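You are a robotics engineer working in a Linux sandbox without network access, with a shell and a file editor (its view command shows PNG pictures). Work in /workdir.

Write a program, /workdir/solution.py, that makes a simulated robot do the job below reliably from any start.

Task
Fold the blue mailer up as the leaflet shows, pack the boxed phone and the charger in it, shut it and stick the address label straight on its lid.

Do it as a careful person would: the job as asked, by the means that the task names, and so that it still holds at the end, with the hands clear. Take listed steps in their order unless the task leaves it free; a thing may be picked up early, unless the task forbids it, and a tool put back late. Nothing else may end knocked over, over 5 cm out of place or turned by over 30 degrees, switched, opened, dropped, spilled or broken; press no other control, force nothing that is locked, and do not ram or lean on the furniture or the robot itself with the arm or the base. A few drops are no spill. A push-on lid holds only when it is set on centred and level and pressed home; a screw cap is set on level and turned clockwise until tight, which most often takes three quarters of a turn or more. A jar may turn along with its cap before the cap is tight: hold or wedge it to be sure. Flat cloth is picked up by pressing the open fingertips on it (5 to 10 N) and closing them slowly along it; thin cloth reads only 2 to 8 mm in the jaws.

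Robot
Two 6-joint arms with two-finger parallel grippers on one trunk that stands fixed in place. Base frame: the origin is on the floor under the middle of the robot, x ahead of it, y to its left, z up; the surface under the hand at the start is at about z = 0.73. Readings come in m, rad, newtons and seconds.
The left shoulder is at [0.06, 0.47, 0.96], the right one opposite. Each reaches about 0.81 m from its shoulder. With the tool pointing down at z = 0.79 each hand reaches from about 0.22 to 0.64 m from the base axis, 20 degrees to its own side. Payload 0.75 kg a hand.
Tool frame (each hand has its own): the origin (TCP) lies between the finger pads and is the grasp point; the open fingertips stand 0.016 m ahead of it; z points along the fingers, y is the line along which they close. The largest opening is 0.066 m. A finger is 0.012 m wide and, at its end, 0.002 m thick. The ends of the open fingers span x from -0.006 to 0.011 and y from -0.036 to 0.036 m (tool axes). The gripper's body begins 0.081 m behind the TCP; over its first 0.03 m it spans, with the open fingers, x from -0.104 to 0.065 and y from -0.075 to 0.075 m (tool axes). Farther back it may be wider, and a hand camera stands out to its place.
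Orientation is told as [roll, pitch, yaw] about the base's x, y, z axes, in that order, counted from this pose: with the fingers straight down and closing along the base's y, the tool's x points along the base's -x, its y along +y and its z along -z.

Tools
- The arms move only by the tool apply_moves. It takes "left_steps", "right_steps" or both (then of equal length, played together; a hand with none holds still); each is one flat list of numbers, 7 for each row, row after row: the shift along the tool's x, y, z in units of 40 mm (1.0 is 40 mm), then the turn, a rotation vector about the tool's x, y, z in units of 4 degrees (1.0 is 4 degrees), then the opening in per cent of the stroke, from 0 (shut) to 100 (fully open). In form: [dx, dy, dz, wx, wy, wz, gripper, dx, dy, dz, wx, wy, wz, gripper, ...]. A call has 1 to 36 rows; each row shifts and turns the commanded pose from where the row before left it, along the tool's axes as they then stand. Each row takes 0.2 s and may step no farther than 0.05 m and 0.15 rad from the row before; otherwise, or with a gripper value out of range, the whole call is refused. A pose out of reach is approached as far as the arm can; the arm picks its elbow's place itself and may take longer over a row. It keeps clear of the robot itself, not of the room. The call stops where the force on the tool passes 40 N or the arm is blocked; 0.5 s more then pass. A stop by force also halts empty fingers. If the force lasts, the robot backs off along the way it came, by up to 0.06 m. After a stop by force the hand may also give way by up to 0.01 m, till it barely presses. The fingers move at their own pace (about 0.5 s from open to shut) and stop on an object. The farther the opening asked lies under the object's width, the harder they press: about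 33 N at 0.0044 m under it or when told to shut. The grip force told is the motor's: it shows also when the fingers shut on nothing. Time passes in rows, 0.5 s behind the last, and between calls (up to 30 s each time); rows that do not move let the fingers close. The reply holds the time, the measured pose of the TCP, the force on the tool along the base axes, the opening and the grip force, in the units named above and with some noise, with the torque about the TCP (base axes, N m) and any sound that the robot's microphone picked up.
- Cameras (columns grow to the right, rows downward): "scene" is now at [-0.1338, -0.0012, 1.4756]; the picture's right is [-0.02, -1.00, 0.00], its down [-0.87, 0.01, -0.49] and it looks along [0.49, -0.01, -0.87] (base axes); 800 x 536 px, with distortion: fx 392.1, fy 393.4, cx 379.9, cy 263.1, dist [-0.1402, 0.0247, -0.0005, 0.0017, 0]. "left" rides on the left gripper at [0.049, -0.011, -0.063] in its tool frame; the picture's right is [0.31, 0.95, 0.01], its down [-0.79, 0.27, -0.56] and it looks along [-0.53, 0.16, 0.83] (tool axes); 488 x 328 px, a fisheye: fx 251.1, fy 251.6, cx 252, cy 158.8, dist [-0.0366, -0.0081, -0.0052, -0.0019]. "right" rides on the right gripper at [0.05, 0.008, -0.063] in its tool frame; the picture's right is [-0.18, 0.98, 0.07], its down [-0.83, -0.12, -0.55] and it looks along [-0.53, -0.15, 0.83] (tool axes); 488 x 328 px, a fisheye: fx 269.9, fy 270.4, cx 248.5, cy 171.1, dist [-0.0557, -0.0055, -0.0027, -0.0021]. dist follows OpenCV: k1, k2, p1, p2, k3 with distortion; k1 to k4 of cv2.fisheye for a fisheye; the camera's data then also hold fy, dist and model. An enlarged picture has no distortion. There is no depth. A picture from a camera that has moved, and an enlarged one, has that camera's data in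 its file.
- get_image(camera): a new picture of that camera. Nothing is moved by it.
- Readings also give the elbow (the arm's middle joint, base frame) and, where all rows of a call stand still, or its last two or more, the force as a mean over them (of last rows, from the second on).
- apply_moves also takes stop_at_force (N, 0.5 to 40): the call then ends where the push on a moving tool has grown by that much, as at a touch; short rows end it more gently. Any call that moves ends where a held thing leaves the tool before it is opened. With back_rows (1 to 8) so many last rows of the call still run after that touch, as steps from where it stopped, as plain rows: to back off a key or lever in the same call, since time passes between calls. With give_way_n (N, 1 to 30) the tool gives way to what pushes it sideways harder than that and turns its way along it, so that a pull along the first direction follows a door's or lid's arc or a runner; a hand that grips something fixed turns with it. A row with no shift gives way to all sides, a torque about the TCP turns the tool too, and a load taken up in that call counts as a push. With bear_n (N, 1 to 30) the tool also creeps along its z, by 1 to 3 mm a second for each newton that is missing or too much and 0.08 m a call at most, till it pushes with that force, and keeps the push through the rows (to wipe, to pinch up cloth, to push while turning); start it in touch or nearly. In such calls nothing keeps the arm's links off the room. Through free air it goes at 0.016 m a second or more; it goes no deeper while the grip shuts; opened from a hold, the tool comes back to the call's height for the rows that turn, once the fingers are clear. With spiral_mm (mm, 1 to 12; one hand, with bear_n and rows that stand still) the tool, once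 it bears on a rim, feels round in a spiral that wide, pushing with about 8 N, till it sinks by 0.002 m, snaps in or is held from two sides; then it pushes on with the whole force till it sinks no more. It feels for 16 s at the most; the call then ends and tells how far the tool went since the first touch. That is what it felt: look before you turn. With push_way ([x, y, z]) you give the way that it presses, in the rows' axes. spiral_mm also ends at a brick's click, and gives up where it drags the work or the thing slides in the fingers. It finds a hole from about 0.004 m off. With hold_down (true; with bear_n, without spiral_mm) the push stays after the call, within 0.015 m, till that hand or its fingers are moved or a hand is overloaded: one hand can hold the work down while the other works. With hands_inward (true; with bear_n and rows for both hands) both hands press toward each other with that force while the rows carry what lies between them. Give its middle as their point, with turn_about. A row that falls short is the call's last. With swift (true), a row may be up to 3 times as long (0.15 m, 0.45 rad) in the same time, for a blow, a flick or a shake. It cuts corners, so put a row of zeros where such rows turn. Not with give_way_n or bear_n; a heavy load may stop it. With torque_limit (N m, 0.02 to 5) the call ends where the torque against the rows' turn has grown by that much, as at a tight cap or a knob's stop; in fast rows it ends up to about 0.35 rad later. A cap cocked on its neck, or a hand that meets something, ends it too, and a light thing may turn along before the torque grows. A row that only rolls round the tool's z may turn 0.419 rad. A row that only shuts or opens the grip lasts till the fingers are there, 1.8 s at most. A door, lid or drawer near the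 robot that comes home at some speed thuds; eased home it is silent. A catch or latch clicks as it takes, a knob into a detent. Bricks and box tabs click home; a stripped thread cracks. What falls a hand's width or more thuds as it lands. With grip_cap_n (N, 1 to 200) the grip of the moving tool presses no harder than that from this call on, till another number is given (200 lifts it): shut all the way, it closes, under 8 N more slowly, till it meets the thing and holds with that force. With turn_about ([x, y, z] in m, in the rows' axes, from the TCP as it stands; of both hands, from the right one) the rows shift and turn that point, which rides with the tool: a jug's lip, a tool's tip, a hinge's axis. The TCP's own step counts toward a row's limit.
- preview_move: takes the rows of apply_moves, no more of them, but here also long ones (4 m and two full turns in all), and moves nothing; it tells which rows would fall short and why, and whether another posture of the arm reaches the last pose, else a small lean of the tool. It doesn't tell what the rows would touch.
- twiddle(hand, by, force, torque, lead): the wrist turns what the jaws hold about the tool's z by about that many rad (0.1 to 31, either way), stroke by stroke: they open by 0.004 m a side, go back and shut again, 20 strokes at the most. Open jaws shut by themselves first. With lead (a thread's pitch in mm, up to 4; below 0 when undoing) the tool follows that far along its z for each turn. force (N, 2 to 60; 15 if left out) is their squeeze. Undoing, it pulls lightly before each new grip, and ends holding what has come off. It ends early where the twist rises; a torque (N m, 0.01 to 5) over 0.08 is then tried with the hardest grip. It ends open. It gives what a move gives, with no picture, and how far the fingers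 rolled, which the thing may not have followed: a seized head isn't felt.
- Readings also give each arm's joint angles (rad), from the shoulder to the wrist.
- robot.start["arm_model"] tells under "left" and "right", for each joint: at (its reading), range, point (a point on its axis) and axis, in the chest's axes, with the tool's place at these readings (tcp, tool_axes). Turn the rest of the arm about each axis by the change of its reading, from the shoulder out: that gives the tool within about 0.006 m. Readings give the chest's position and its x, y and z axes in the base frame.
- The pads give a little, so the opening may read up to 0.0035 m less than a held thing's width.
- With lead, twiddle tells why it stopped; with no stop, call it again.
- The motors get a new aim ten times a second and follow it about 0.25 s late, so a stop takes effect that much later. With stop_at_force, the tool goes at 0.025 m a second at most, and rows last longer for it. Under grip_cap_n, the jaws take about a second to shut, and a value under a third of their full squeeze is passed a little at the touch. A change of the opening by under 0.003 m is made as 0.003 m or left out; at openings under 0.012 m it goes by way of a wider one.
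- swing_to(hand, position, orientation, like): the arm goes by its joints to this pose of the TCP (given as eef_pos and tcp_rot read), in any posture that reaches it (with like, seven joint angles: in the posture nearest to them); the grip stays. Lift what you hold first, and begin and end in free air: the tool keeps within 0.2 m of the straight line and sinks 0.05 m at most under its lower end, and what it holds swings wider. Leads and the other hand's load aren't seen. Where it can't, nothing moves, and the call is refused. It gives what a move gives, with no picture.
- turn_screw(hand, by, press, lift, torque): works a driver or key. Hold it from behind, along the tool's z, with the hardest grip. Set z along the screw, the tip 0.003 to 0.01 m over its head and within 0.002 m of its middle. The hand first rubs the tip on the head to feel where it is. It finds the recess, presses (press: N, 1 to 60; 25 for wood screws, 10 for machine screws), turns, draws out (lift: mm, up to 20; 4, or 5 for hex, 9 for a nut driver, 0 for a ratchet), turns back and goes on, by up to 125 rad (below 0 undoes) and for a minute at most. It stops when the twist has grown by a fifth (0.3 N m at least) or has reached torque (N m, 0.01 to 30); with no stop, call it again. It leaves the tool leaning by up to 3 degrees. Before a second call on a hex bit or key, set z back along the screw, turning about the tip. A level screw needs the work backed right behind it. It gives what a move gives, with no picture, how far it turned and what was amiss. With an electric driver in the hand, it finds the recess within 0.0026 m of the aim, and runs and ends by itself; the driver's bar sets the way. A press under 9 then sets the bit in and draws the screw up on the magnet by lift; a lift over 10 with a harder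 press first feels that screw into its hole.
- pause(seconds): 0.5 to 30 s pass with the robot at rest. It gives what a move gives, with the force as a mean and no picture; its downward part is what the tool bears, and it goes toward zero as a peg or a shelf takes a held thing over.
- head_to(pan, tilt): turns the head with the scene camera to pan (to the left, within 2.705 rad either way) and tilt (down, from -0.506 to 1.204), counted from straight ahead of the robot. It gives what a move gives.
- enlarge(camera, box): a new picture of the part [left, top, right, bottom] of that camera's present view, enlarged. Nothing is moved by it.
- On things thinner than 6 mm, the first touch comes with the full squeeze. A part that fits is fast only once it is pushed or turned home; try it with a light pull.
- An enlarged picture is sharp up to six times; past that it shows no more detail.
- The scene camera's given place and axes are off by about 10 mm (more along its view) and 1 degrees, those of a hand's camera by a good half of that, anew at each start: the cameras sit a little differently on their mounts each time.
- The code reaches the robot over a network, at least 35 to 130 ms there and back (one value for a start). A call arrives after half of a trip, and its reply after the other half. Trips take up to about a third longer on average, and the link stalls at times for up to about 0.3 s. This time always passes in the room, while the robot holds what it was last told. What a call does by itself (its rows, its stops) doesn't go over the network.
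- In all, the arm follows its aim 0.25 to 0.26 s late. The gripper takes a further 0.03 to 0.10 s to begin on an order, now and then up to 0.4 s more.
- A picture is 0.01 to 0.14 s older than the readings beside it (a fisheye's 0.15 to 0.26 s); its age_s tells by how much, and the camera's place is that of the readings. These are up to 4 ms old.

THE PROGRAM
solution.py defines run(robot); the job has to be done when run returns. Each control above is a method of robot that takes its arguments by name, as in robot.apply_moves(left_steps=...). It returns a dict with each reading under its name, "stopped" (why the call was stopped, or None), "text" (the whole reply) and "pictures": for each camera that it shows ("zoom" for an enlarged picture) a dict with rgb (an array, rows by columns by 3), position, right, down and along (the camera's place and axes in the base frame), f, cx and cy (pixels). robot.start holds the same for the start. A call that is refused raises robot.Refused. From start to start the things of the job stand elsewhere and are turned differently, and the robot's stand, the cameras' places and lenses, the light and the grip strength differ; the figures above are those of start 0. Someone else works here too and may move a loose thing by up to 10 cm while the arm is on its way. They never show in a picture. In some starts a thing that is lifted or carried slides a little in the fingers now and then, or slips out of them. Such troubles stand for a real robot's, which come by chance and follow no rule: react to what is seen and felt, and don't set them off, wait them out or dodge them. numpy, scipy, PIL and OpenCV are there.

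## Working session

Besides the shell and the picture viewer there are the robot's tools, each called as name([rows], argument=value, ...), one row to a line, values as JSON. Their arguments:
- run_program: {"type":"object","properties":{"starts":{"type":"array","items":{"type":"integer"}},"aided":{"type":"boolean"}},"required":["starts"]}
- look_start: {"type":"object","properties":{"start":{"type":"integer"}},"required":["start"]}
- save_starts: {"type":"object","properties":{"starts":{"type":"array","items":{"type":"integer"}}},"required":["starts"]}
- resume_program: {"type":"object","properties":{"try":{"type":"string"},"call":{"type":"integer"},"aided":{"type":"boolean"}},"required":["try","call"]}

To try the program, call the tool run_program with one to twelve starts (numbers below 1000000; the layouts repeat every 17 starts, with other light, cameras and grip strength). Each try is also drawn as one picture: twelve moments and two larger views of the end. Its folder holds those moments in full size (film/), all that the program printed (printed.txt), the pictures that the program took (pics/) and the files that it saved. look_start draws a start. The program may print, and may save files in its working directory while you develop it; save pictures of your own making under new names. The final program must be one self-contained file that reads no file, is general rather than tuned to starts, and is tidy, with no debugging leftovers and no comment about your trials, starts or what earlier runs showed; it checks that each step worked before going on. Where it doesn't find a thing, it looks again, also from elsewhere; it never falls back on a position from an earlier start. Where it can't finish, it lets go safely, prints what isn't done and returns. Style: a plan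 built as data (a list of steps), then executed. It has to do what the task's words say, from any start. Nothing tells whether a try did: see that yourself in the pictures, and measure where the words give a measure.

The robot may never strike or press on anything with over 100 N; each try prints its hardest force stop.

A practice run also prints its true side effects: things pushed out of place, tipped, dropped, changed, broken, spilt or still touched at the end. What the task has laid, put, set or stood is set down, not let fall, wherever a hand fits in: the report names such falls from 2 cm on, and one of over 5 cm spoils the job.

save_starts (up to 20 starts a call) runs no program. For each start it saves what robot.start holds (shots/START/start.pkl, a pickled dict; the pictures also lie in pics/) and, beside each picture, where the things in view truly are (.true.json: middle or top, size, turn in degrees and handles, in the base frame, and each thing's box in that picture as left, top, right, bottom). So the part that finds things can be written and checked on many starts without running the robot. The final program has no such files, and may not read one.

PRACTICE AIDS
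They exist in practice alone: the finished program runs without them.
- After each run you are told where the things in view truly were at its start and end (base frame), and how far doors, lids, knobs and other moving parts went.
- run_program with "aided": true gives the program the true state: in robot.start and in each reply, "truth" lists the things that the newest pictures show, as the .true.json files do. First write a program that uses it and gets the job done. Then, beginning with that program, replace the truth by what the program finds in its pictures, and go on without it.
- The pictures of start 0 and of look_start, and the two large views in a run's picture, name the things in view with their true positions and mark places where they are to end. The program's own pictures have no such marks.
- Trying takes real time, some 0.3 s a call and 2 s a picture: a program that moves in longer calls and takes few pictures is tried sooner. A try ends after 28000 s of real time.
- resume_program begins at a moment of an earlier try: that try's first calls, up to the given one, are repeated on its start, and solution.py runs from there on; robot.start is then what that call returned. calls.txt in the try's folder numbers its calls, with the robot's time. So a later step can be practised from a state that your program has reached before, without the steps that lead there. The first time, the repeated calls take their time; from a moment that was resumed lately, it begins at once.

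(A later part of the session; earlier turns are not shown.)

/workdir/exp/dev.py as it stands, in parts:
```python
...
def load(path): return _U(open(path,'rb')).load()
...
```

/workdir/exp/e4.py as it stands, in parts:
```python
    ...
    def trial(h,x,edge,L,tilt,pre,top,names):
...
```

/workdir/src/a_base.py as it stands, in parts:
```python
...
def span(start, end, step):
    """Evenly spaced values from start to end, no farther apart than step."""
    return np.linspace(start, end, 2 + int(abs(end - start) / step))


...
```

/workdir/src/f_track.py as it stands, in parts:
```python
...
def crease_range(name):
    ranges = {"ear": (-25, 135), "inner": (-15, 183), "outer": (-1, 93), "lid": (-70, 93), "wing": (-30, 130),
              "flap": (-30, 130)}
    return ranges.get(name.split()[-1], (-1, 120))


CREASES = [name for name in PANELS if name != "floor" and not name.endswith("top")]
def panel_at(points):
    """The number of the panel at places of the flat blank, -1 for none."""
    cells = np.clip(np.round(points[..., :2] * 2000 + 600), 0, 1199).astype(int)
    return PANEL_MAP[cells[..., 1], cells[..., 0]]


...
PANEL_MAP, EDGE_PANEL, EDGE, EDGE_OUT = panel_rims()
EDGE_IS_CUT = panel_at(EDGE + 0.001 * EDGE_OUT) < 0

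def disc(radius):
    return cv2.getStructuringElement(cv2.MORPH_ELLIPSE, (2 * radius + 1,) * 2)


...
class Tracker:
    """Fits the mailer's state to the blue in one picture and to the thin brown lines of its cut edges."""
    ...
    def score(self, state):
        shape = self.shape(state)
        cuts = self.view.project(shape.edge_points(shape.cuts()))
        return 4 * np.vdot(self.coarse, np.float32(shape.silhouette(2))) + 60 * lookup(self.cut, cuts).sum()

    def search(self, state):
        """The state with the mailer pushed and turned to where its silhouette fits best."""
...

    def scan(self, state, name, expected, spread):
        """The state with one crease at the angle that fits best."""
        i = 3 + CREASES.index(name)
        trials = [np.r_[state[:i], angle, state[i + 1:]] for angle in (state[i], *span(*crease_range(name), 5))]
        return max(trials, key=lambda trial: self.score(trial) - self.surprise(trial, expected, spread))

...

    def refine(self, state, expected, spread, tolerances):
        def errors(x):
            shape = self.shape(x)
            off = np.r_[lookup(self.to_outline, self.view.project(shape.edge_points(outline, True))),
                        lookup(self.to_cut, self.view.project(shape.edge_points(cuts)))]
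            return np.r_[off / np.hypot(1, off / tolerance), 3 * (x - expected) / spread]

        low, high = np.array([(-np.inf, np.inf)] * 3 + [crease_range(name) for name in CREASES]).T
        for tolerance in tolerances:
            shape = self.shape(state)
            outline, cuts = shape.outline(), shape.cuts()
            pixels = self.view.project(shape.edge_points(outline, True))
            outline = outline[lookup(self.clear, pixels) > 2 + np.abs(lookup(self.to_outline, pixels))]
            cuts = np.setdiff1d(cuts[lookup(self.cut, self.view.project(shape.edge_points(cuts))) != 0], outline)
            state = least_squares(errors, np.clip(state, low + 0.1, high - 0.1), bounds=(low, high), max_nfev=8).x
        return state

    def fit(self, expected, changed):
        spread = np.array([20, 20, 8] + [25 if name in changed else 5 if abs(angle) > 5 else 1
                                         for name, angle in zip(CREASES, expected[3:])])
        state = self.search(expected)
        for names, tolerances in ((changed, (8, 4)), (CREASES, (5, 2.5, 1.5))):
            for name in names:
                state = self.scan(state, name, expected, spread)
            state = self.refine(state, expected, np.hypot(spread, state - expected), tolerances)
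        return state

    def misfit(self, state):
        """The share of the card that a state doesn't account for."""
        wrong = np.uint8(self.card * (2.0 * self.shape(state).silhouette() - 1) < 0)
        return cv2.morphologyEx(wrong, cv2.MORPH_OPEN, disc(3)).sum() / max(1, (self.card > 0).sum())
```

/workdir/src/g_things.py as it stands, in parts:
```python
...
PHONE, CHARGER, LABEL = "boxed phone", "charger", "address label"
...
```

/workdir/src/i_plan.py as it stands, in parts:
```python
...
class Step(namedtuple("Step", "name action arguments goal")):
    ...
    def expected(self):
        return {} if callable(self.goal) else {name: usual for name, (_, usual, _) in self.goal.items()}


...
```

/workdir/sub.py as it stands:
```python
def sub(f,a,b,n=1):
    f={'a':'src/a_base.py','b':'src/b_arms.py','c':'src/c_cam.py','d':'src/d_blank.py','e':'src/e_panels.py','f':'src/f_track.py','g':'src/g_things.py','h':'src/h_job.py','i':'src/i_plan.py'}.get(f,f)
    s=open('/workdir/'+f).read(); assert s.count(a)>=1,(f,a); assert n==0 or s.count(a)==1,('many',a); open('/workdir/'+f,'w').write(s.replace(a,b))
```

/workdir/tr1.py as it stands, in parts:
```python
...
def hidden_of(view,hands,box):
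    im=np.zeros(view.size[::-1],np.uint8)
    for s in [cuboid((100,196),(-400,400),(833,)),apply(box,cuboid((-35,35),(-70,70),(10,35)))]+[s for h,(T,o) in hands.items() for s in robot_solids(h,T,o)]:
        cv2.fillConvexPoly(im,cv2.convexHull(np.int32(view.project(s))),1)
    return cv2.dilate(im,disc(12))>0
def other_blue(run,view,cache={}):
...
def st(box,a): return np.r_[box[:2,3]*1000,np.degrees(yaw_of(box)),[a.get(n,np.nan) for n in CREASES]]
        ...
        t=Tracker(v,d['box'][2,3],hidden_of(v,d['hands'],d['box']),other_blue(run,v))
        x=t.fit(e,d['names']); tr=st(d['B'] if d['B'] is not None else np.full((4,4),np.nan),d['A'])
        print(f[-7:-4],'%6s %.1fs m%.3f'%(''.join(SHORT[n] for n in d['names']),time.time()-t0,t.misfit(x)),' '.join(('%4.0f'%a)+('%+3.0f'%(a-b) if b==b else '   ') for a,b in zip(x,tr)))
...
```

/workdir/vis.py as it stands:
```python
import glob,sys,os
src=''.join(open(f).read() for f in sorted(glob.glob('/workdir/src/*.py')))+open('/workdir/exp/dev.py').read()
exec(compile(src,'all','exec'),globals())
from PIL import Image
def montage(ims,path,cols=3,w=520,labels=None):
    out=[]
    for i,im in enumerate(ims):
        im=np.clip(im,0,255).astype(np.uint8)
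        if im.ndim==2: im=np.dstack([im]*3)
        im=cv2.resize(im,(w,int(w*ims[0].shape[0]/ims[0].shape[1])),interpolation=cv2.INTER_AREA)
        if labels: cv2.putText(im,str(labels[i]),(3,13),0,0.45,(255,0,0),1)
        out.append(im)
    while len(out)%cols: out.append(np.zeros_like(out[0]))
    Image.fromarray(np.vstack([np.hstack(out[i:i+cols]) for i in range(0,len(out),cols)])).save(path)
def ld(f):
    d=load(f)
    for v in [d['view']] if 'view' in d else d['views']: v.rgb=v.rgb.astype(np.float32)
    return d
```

```bash
cd /workdir && ./ed <<'EOF'
sub('f','return 40 * np.log1p','return 160 * np.log1p')
sub('f','''        blue |= cv2.dilate(blue, disc(2)) & (2 * level > cv2.dilate(level, disc(4)) + cv2.erode(level, disc(4)))
        blue &= cv2.erode(blue, disc(2)) | (2 * level > cv2.dilate(level, disc(4)) + cv2.erode(level, disc(4)))
''','''        past_halfway = 2 * level > cv2.dilate(level, disc(4)) + cv2.erode(level, disc(4))
        blue = cv2.erode(blue, disc(2)) | cv2.dilate(blue, disc(2)) & past_halfway
''')
EOF
cat > tr2.py <<'EOF'
__name__='x'; exec(open('/workdir/tr1.py').read())
rng=np.random.default_rng(1); mode=sys.argv[1]
for r in sys.argv[2:]:
    run='/workdir/runs/'+r; prev=None; n=0
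    for f in sorted(glob.glob(run+'/see_*.pkl')):
        d=ld(f); v=d['view']; e=st(d['box'],d['angles']); tr=st(d['B'] if d['B'] is not None else np.full((4,4),np.nan),d['A']); names=d['names']
        if mode=='shift': e[:3]+=rng.uniform(-1,1,3)*[70,70,20]
        if mode=='fail':
            if prev is not None and names: dd=prev; v=dd['view']; e2=st(dd['box'],{**dd['angles'],**dd['A'],**{k:d['angles'][k] for k in names}}); prev=d; d=dd; e=e2; tr=st(d['B'] if d['B'] is not None else np.full((4,4),np.nan),d['A'])
            else: prev=d; continue
        t=Tracker(v,d['box'][2,3],hidden_of(v,d['hands'],d['box']),other_blue(run,v)); x=t.fit(e,names); n+=1
        bad=[(k,round(a),round(b)) for k,a,b in zip(['x','y','yaw']+[SHORT[n] for n in CREASES],x,tr) if abs(a-b)>(7 if k in 'xy' else 5)]
        if bad or t.misfit(x)>0.015: print(r,f[-7:-4],names,'m%.3f'%t.misfit(x),bad)
    print(r,n)
EOF
R="059_start8 059_start13 059_start14 054_start5 054_start8 054_start13 054_start14"; (python3 tr2.py plain $R > /tmp/a.txt &  python3 tr2.py fail $R > /tmp/b.txt; wait); python3 tr2.py shift $R > /tmp/c.txt; tail -n 50 /tmp/a.txt /tmp/b.txt /tmp/c.txt
```

```text
==> /tmp/a.txt <==
059_start8 30
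059_start13 387 () m0.024 []
059_start13 31
059_start14 22
054_start5 9
054_start8 136 ('left back ear',) m0.006 [('lw', 1, 29)]
054_start8 147 ('right back ear',) m0.010 [('rw', 0, 29)]
054_start8 196 ('right outer',) m0.008 [('lbe', 92, 86)]
054_start8 237 ('right outer', 'right inner') m0.010 [('ro', 1, 14), ('ri', 47, 36)]
054_start8 21
054_start13 090 ('back',) m0.000 [('L', 0, 6)]
054_start13 143 ('front',) m0.172 [('lfe', 1, -13), ('rfe', 0, -13)]
054_start13 150 () m0.165 [('x', 305, 317), ('F', 88, 82)]
054_start13 159 () m0.164 [('x', 305, 316)]
054_start13 184 () m0.211 [('x', 349, 342), ('y', 8, 17), ('lo', 25, 0)]
054_start13 193 () m0.153 [('x', 302, 314)]
054_start13 217 () m0.206 []
054_start13 226 () m0.196 [('x', 316, 327), ('F', 78, 71)]
054_start13 20
054_start14 081 ('back',) m0.000 [('lw', 16, 6)]
054_start14 246 ('right outer',) m0.002 [('lw', 41, 35)]
054_start14 260 ('right outer', 'right inner') m0.074 [('x', 380, 371), ('yaw', 1, -5), ('F', 49, 79), ('lfe', 89, 78), ('lw', 33, 41), ('rfe', -7, 84), ('ri', 68, 35), ('rw', 21, 0)]
054_start14 24

==> /tmp/b.txt <==
059_start8 084 ('back',) m0.155 [('x', 255, 313), ('y', -32, -2), ('yaw', 24, 2), ('B', 63, 0), ('lo', 49, 0), ('ri', -15, 0)]
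059_start8 156 ('right back ear',) m0.002 [('rbe', 5, -1)]
059_start8 167 ('left front ear',) m0.002 [('lfe', 109, -4)]
059_start8 178 ('right front ear',) m0.002 [('rfe', 111, -4)]
059_start8 369 ('right wing',) m0.002 [('rw', 89, 7)]
059_start8 408 ('lid', 'flap') m0.234 [('x', 455, 360), ('F', 3, 89), ('L', 40, -2), ('T', 38, 79), ('rfe', 73, 90)]
059_start8 19
059_start13 17
059_start14 084 ('back',) m0.001 [('ro', 7, 0)]
059_start14 177 ('left front ear',) m0.002 [('lfe', 101, 0)]
059_start14 188 ('right front ear',) m0.002 [('rfe', 115, 0)]
059_start14 258 ('right outer', 'right inner') m0.001 [('ri', 14, 1)]
059_start14 16
054_start5 5
054_start8 158 ('left front ear',) m0.005 [('lfe', 109, 0)]
054_start8 169 ('right front ear',) m0.003 [('rfe', 112, 0)]
054_start8 14
054_start13 175 ('back',) m0.163 [('x', 305, 316)]
054_start13 209 ('back',) m0.153 [('x', 302, 314)]
054_start13 242 ('back',) m0.194 [('x', 316, 327)]
054_start13 9
054_start14 208 ('left front ear',) m0.000 [('lfe', 111, -1)]
054_start14 219 ('right front ear',) m0.000 [('rfe', 103, -1)]
054_start14 15

==> /tmp/c.txt <==
059_start8 30
059_start13 387 () m0.024 []
059_start13 31
059_start14 22
054_start5 090 ('back',) m0.038 [('x', 264, 278), ('B', 7, 0), ('ro', 17, 0)]
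054_start5 9
054_start8 072 ('back',) m0.000 [('lw', 14, 8)]
054_start8 136 ('left back ear',) m0.006 [('lw', 1, 29)]
054_start8 147 ('right back ear',) m0.011 [('rw', 0, 29)]
054_start8 196 ('right outer',) m0.008 [('lbe', 92, 86)]
054_start8 211 ('right outer', 'right inner') m0.014 [('ro', 0, 14), ('ri', 48, 35)]
054_start8 21
054_start13 090 ('back',) m0.000 [('L', 0, 6)]
054_start13 143 ('front',) m0.174 [('x', 403, 380), ('B', 94, -1), ('lfe', 1, -13), ('rfe', 0, -13)]
054_start13 150 () m0.163 [('x', 305, 317), ('F', 88, 82)]
054_start13 159 () m0.164 [('x', 305, 316)]
054_start13 184 () m0.232 []
054_start13 193 () m0.154 [('x', 301, 314)]
054_start13 217 () m0.229 [('x', 344, 351), ('y', -13, -5), ('F', 84, 78)]
054_start13 226 () m0.196 [('x', 315, 327), ('F', 78, 71), ('ro', 30, 1)]
054_start13 20
054_start14 081 ('back',) m0.000 [('lw', 16, 6)]
054_start14 246 ('right outer',) m0.002 [('lw', 41, 35)]
054_start14 260 ('right outer', 'right inner') m0.027 [('F', 51, 79), ('lfe', 89, 78), ('lw', 35, 41), ('rfe', 97, 84), ('ro', 1, 11), ('ri', 50, 35), ('rw', 16, 0)]
054_start14 286 ('right outer', 'right inner') m0.010 [('ro', 1, 12), ('ri', 45, 35)]
054_start14 312 ('right outer', 'right inner') m0.009 [('ro', 1, 12), ('ri', 45, 36)]
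054_start14 24
```

```bash
cd /workdir && python3 - <<'EOF'
s=open('src/f_track.py').read()
a=s.index('    def scan(self'); b=s.index('    def refine(self')
s=s[:a]+'''    def scan(self, state, name, expected, trust):
        """The state with one crease at the angle that fits best; a tie goes to the expected angle."""
        i = 3 + CREASES.index(name)
        trials = [np.r_[state[:i], angle, state[i + 1:]] for angle in (state[i], *span(*crease_range(name), 5))]
        return max(trials, key=lambda trial: self.score(trial) - trust * np.log1p(abs(trial[i] - expected[i]) / 5))

'''+s[b:]
a=s.index('    def fit(self'); b=s.index('    def misfit(self')
s=s[:a]+'''    def fit(self, before, expected, changed):
        """Begin at the expected state; if that doesn't explain the picture, also as if the last step had failed."""
        spread = np.array([20, 20, 8] + [25 if name in changed else 5 if abs(angle) > 5 else 1.5
                                         for name, angle in zip(CREASES, expected[3:])])
        fits = []
        for share, moved in product((1, 0, 0.5), (True, False)):
            state = np.r_[expected[:3], (before + share * (expected - before))[3:]]
            state = self.search(state) if moved else state
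            for names, tolerances in ((changed, (8, 4)), (CREASES, (5, 2.5, 1.5))):
                for name in names:
                    state = self.scan(state, name, expected, 30 if name in changed else 200)
                state = self.refine(state, expected, np.hypot(spread, state - expected), tolerances)
            fits.append(state)
            if self.misfit(state) < 0.008:
                break
        return max(fits, key=self.score)

'''+s[b:]
s=s.replace("+ 60 * lookup","+ 100 * lookup")
s=s.replace("EDGE_IS_CUT = panel_at(EDGE + 0.001 * EDGE_OUT) < 0","EDGE_IS_CUT = (panel_at(EDGE + 0.001 * EDGE_OUT) < 0) & (np.abs(EDGE[:, 0]) > 0.056)")
open('src/f_track.py','w').write(s)
EOF
./ed <<'EOF'
sub('tr1.py',"t.fit(e,d['names'])","t.fit(e if mine is None else mine,e,d['names']); mine=x")
sub('tr2.py',"x=t.fit(e,names); n+=1","x=t.fit(st(d['box'],{**d['angles'],**d['A']}) if mode=='fail' else e if n==0 else x,e,names); n+=1")
EOF
cat > tr.sh <<'EOF'
R="059_start8 059_start13 059_start14 054_start5 054_start8 054_start14"; export OMP_NUM_THREADS=1; (python3 tr2.py plain $R > /tmp/a.txt &  python3 tr2.py fail $R > /tmp/b.txt; wait); tail -n 50 /tmp/a.txt /tmp/b.txt
EOF
bash tr.sh; python3 tr1.py 054_start13 143 184
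```

```text
==> /tmp/a.txt <==
059_start8 30
059_start13 387 () m0.024 []
059_start13 31
059_start14 339 ('right outer', 'right inner') m0.000 [('rbe', 99, 85)]
059_start14 22
054_start5 9
054_start8 196 ('right outer',) m0.008 [('lbe', 92, 86)]
054_start8 21
054_start14 081 ('back',) m0.000 [('lw', 16, 6)]
054_start14 24

==> /tmp/b.txt <==
059_start8 167 ('left front ear',) m0.002 [('lfe', 6, -4)]
059_start8 369 ('right wing',) m0.002 [('rw', 89, 7)]
059_start8 19
059_start13 17
059_start14 258 ('right outer', 'right inner') m0.001 [('ri', 16, 1)]
059_start14 16
054_start5 5
054_start8 14
054_start14 15
                            x       y     yaw       F       B       L       T     lfe     lbe      lo      li      lw     rfe     rbe      ro      ri      rw
143      F 3.7s m0.160  378 -1   -5 +2   -3 -3   85 -3   -1 -0   -0       4       1+14  -21-21    0 +0    0 +0   -3       0+13    0 -0   24+24    0 -0    0   
184        3.3s m0.195  351 +9    9 -8    8 +6   79 -5   -1 -0   -5      -0     -12 -0  -12-12   27+27    0 +0    9     -13 +0   53+53    0 +0    0 +0  -15   
```

View /workdir/pics/m.png

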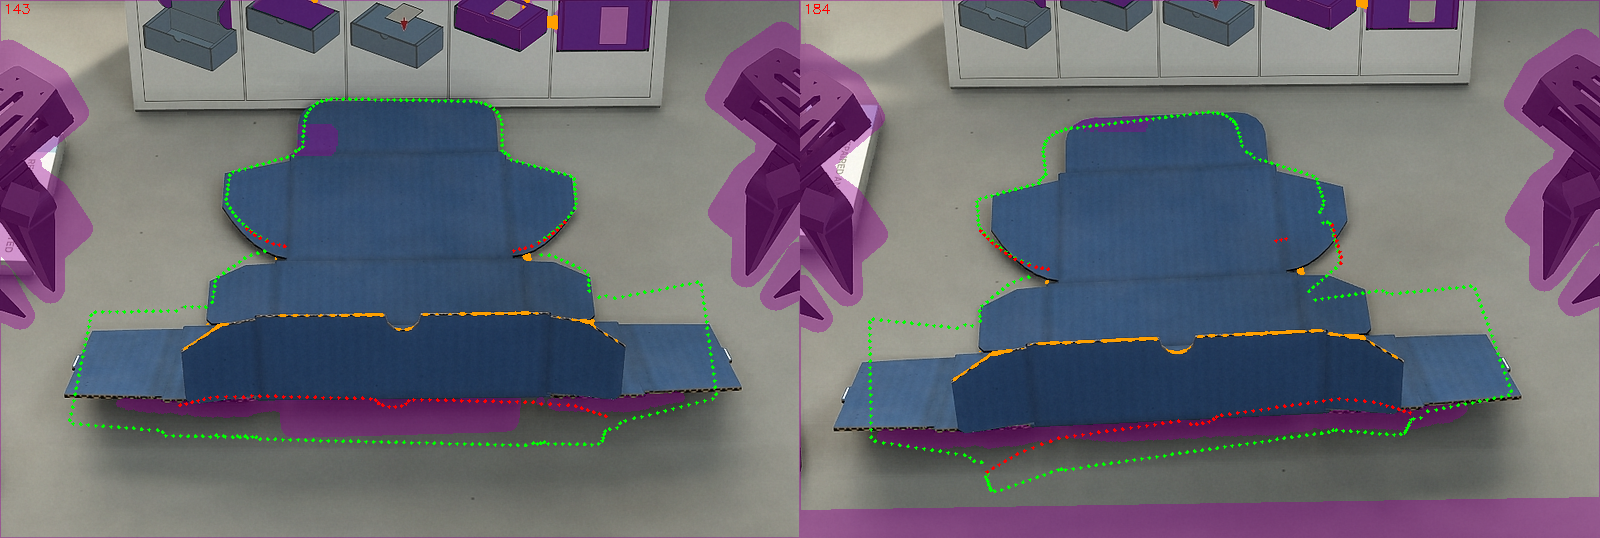

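```bash
cd /workdir && python3 - <<'EOF'
exec(open('/workdir/vis.py').read())
fs=[f for k in ('area','thing','held','packed') for r in ('059_start8','059_start13') for f in sorted(glob.glob('/workdir/runs/%s/%s_*.pkl'%(r,k)))]
ds=[ld(f) for f in fs]; seen=set(); keep=[]
for f,d in zip(fs,ds):
    k=(f.split('/')[3],f.split('/')[4][:4],d['name'] if 'area' not in f else d['name']==LABEL,d['view'].camera,int(f[-7:-4])>100)
    if k not in seen: seen.add(k); keep.append((f,d))
print(len(fs),len(keep))
montage([d['view'].rgb for f,d in keep],'/workdir/pics/m.png',6,330,[f[23:-4] for f,d in keep])
EOF
```

```text
51 29
```

View /workdir/pics/m.png

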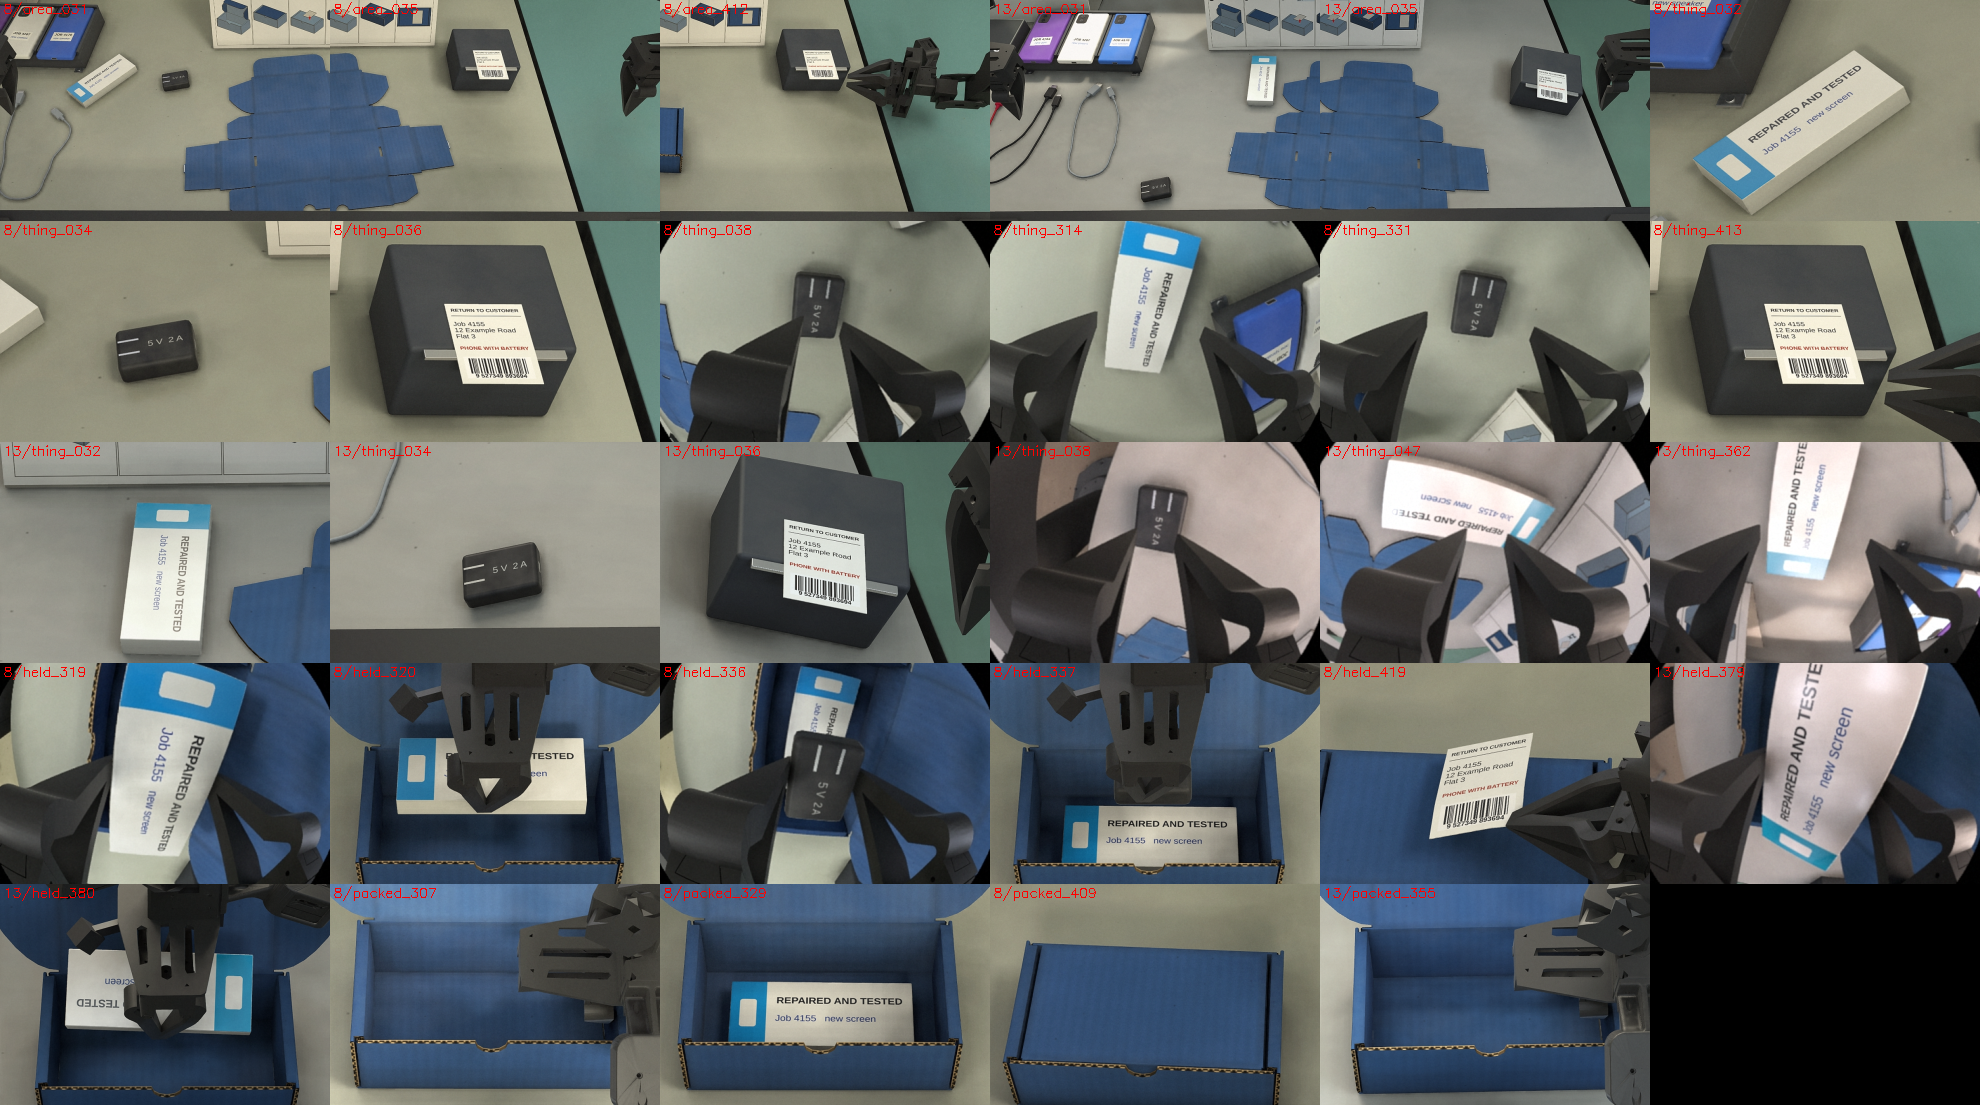

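```bash
cd /workdir && python3 - <<'EOF'
exec(open('/workdir/vis.py').read())
ims=[np.array(Image.open('/workdir/shots/%d/pics/000_scene.png'%i).convert('RGB'))[40:330,60:740] for i in range(17)]
montage(ims,'/workdir/pics/m2.png',3,620,list(range(17)))
import json
print([ (t['name']) for t in json.load(open(glob.glob('/workdir/shots/3/pics/*scene*true.json')[0])) if 'mailer' not in t['name']])
EOF
```

```text
Traceback (most recent call last):
  File "<stdin>", line 5, in <module>
TypeError: string indices must be integers, not 'str'
```

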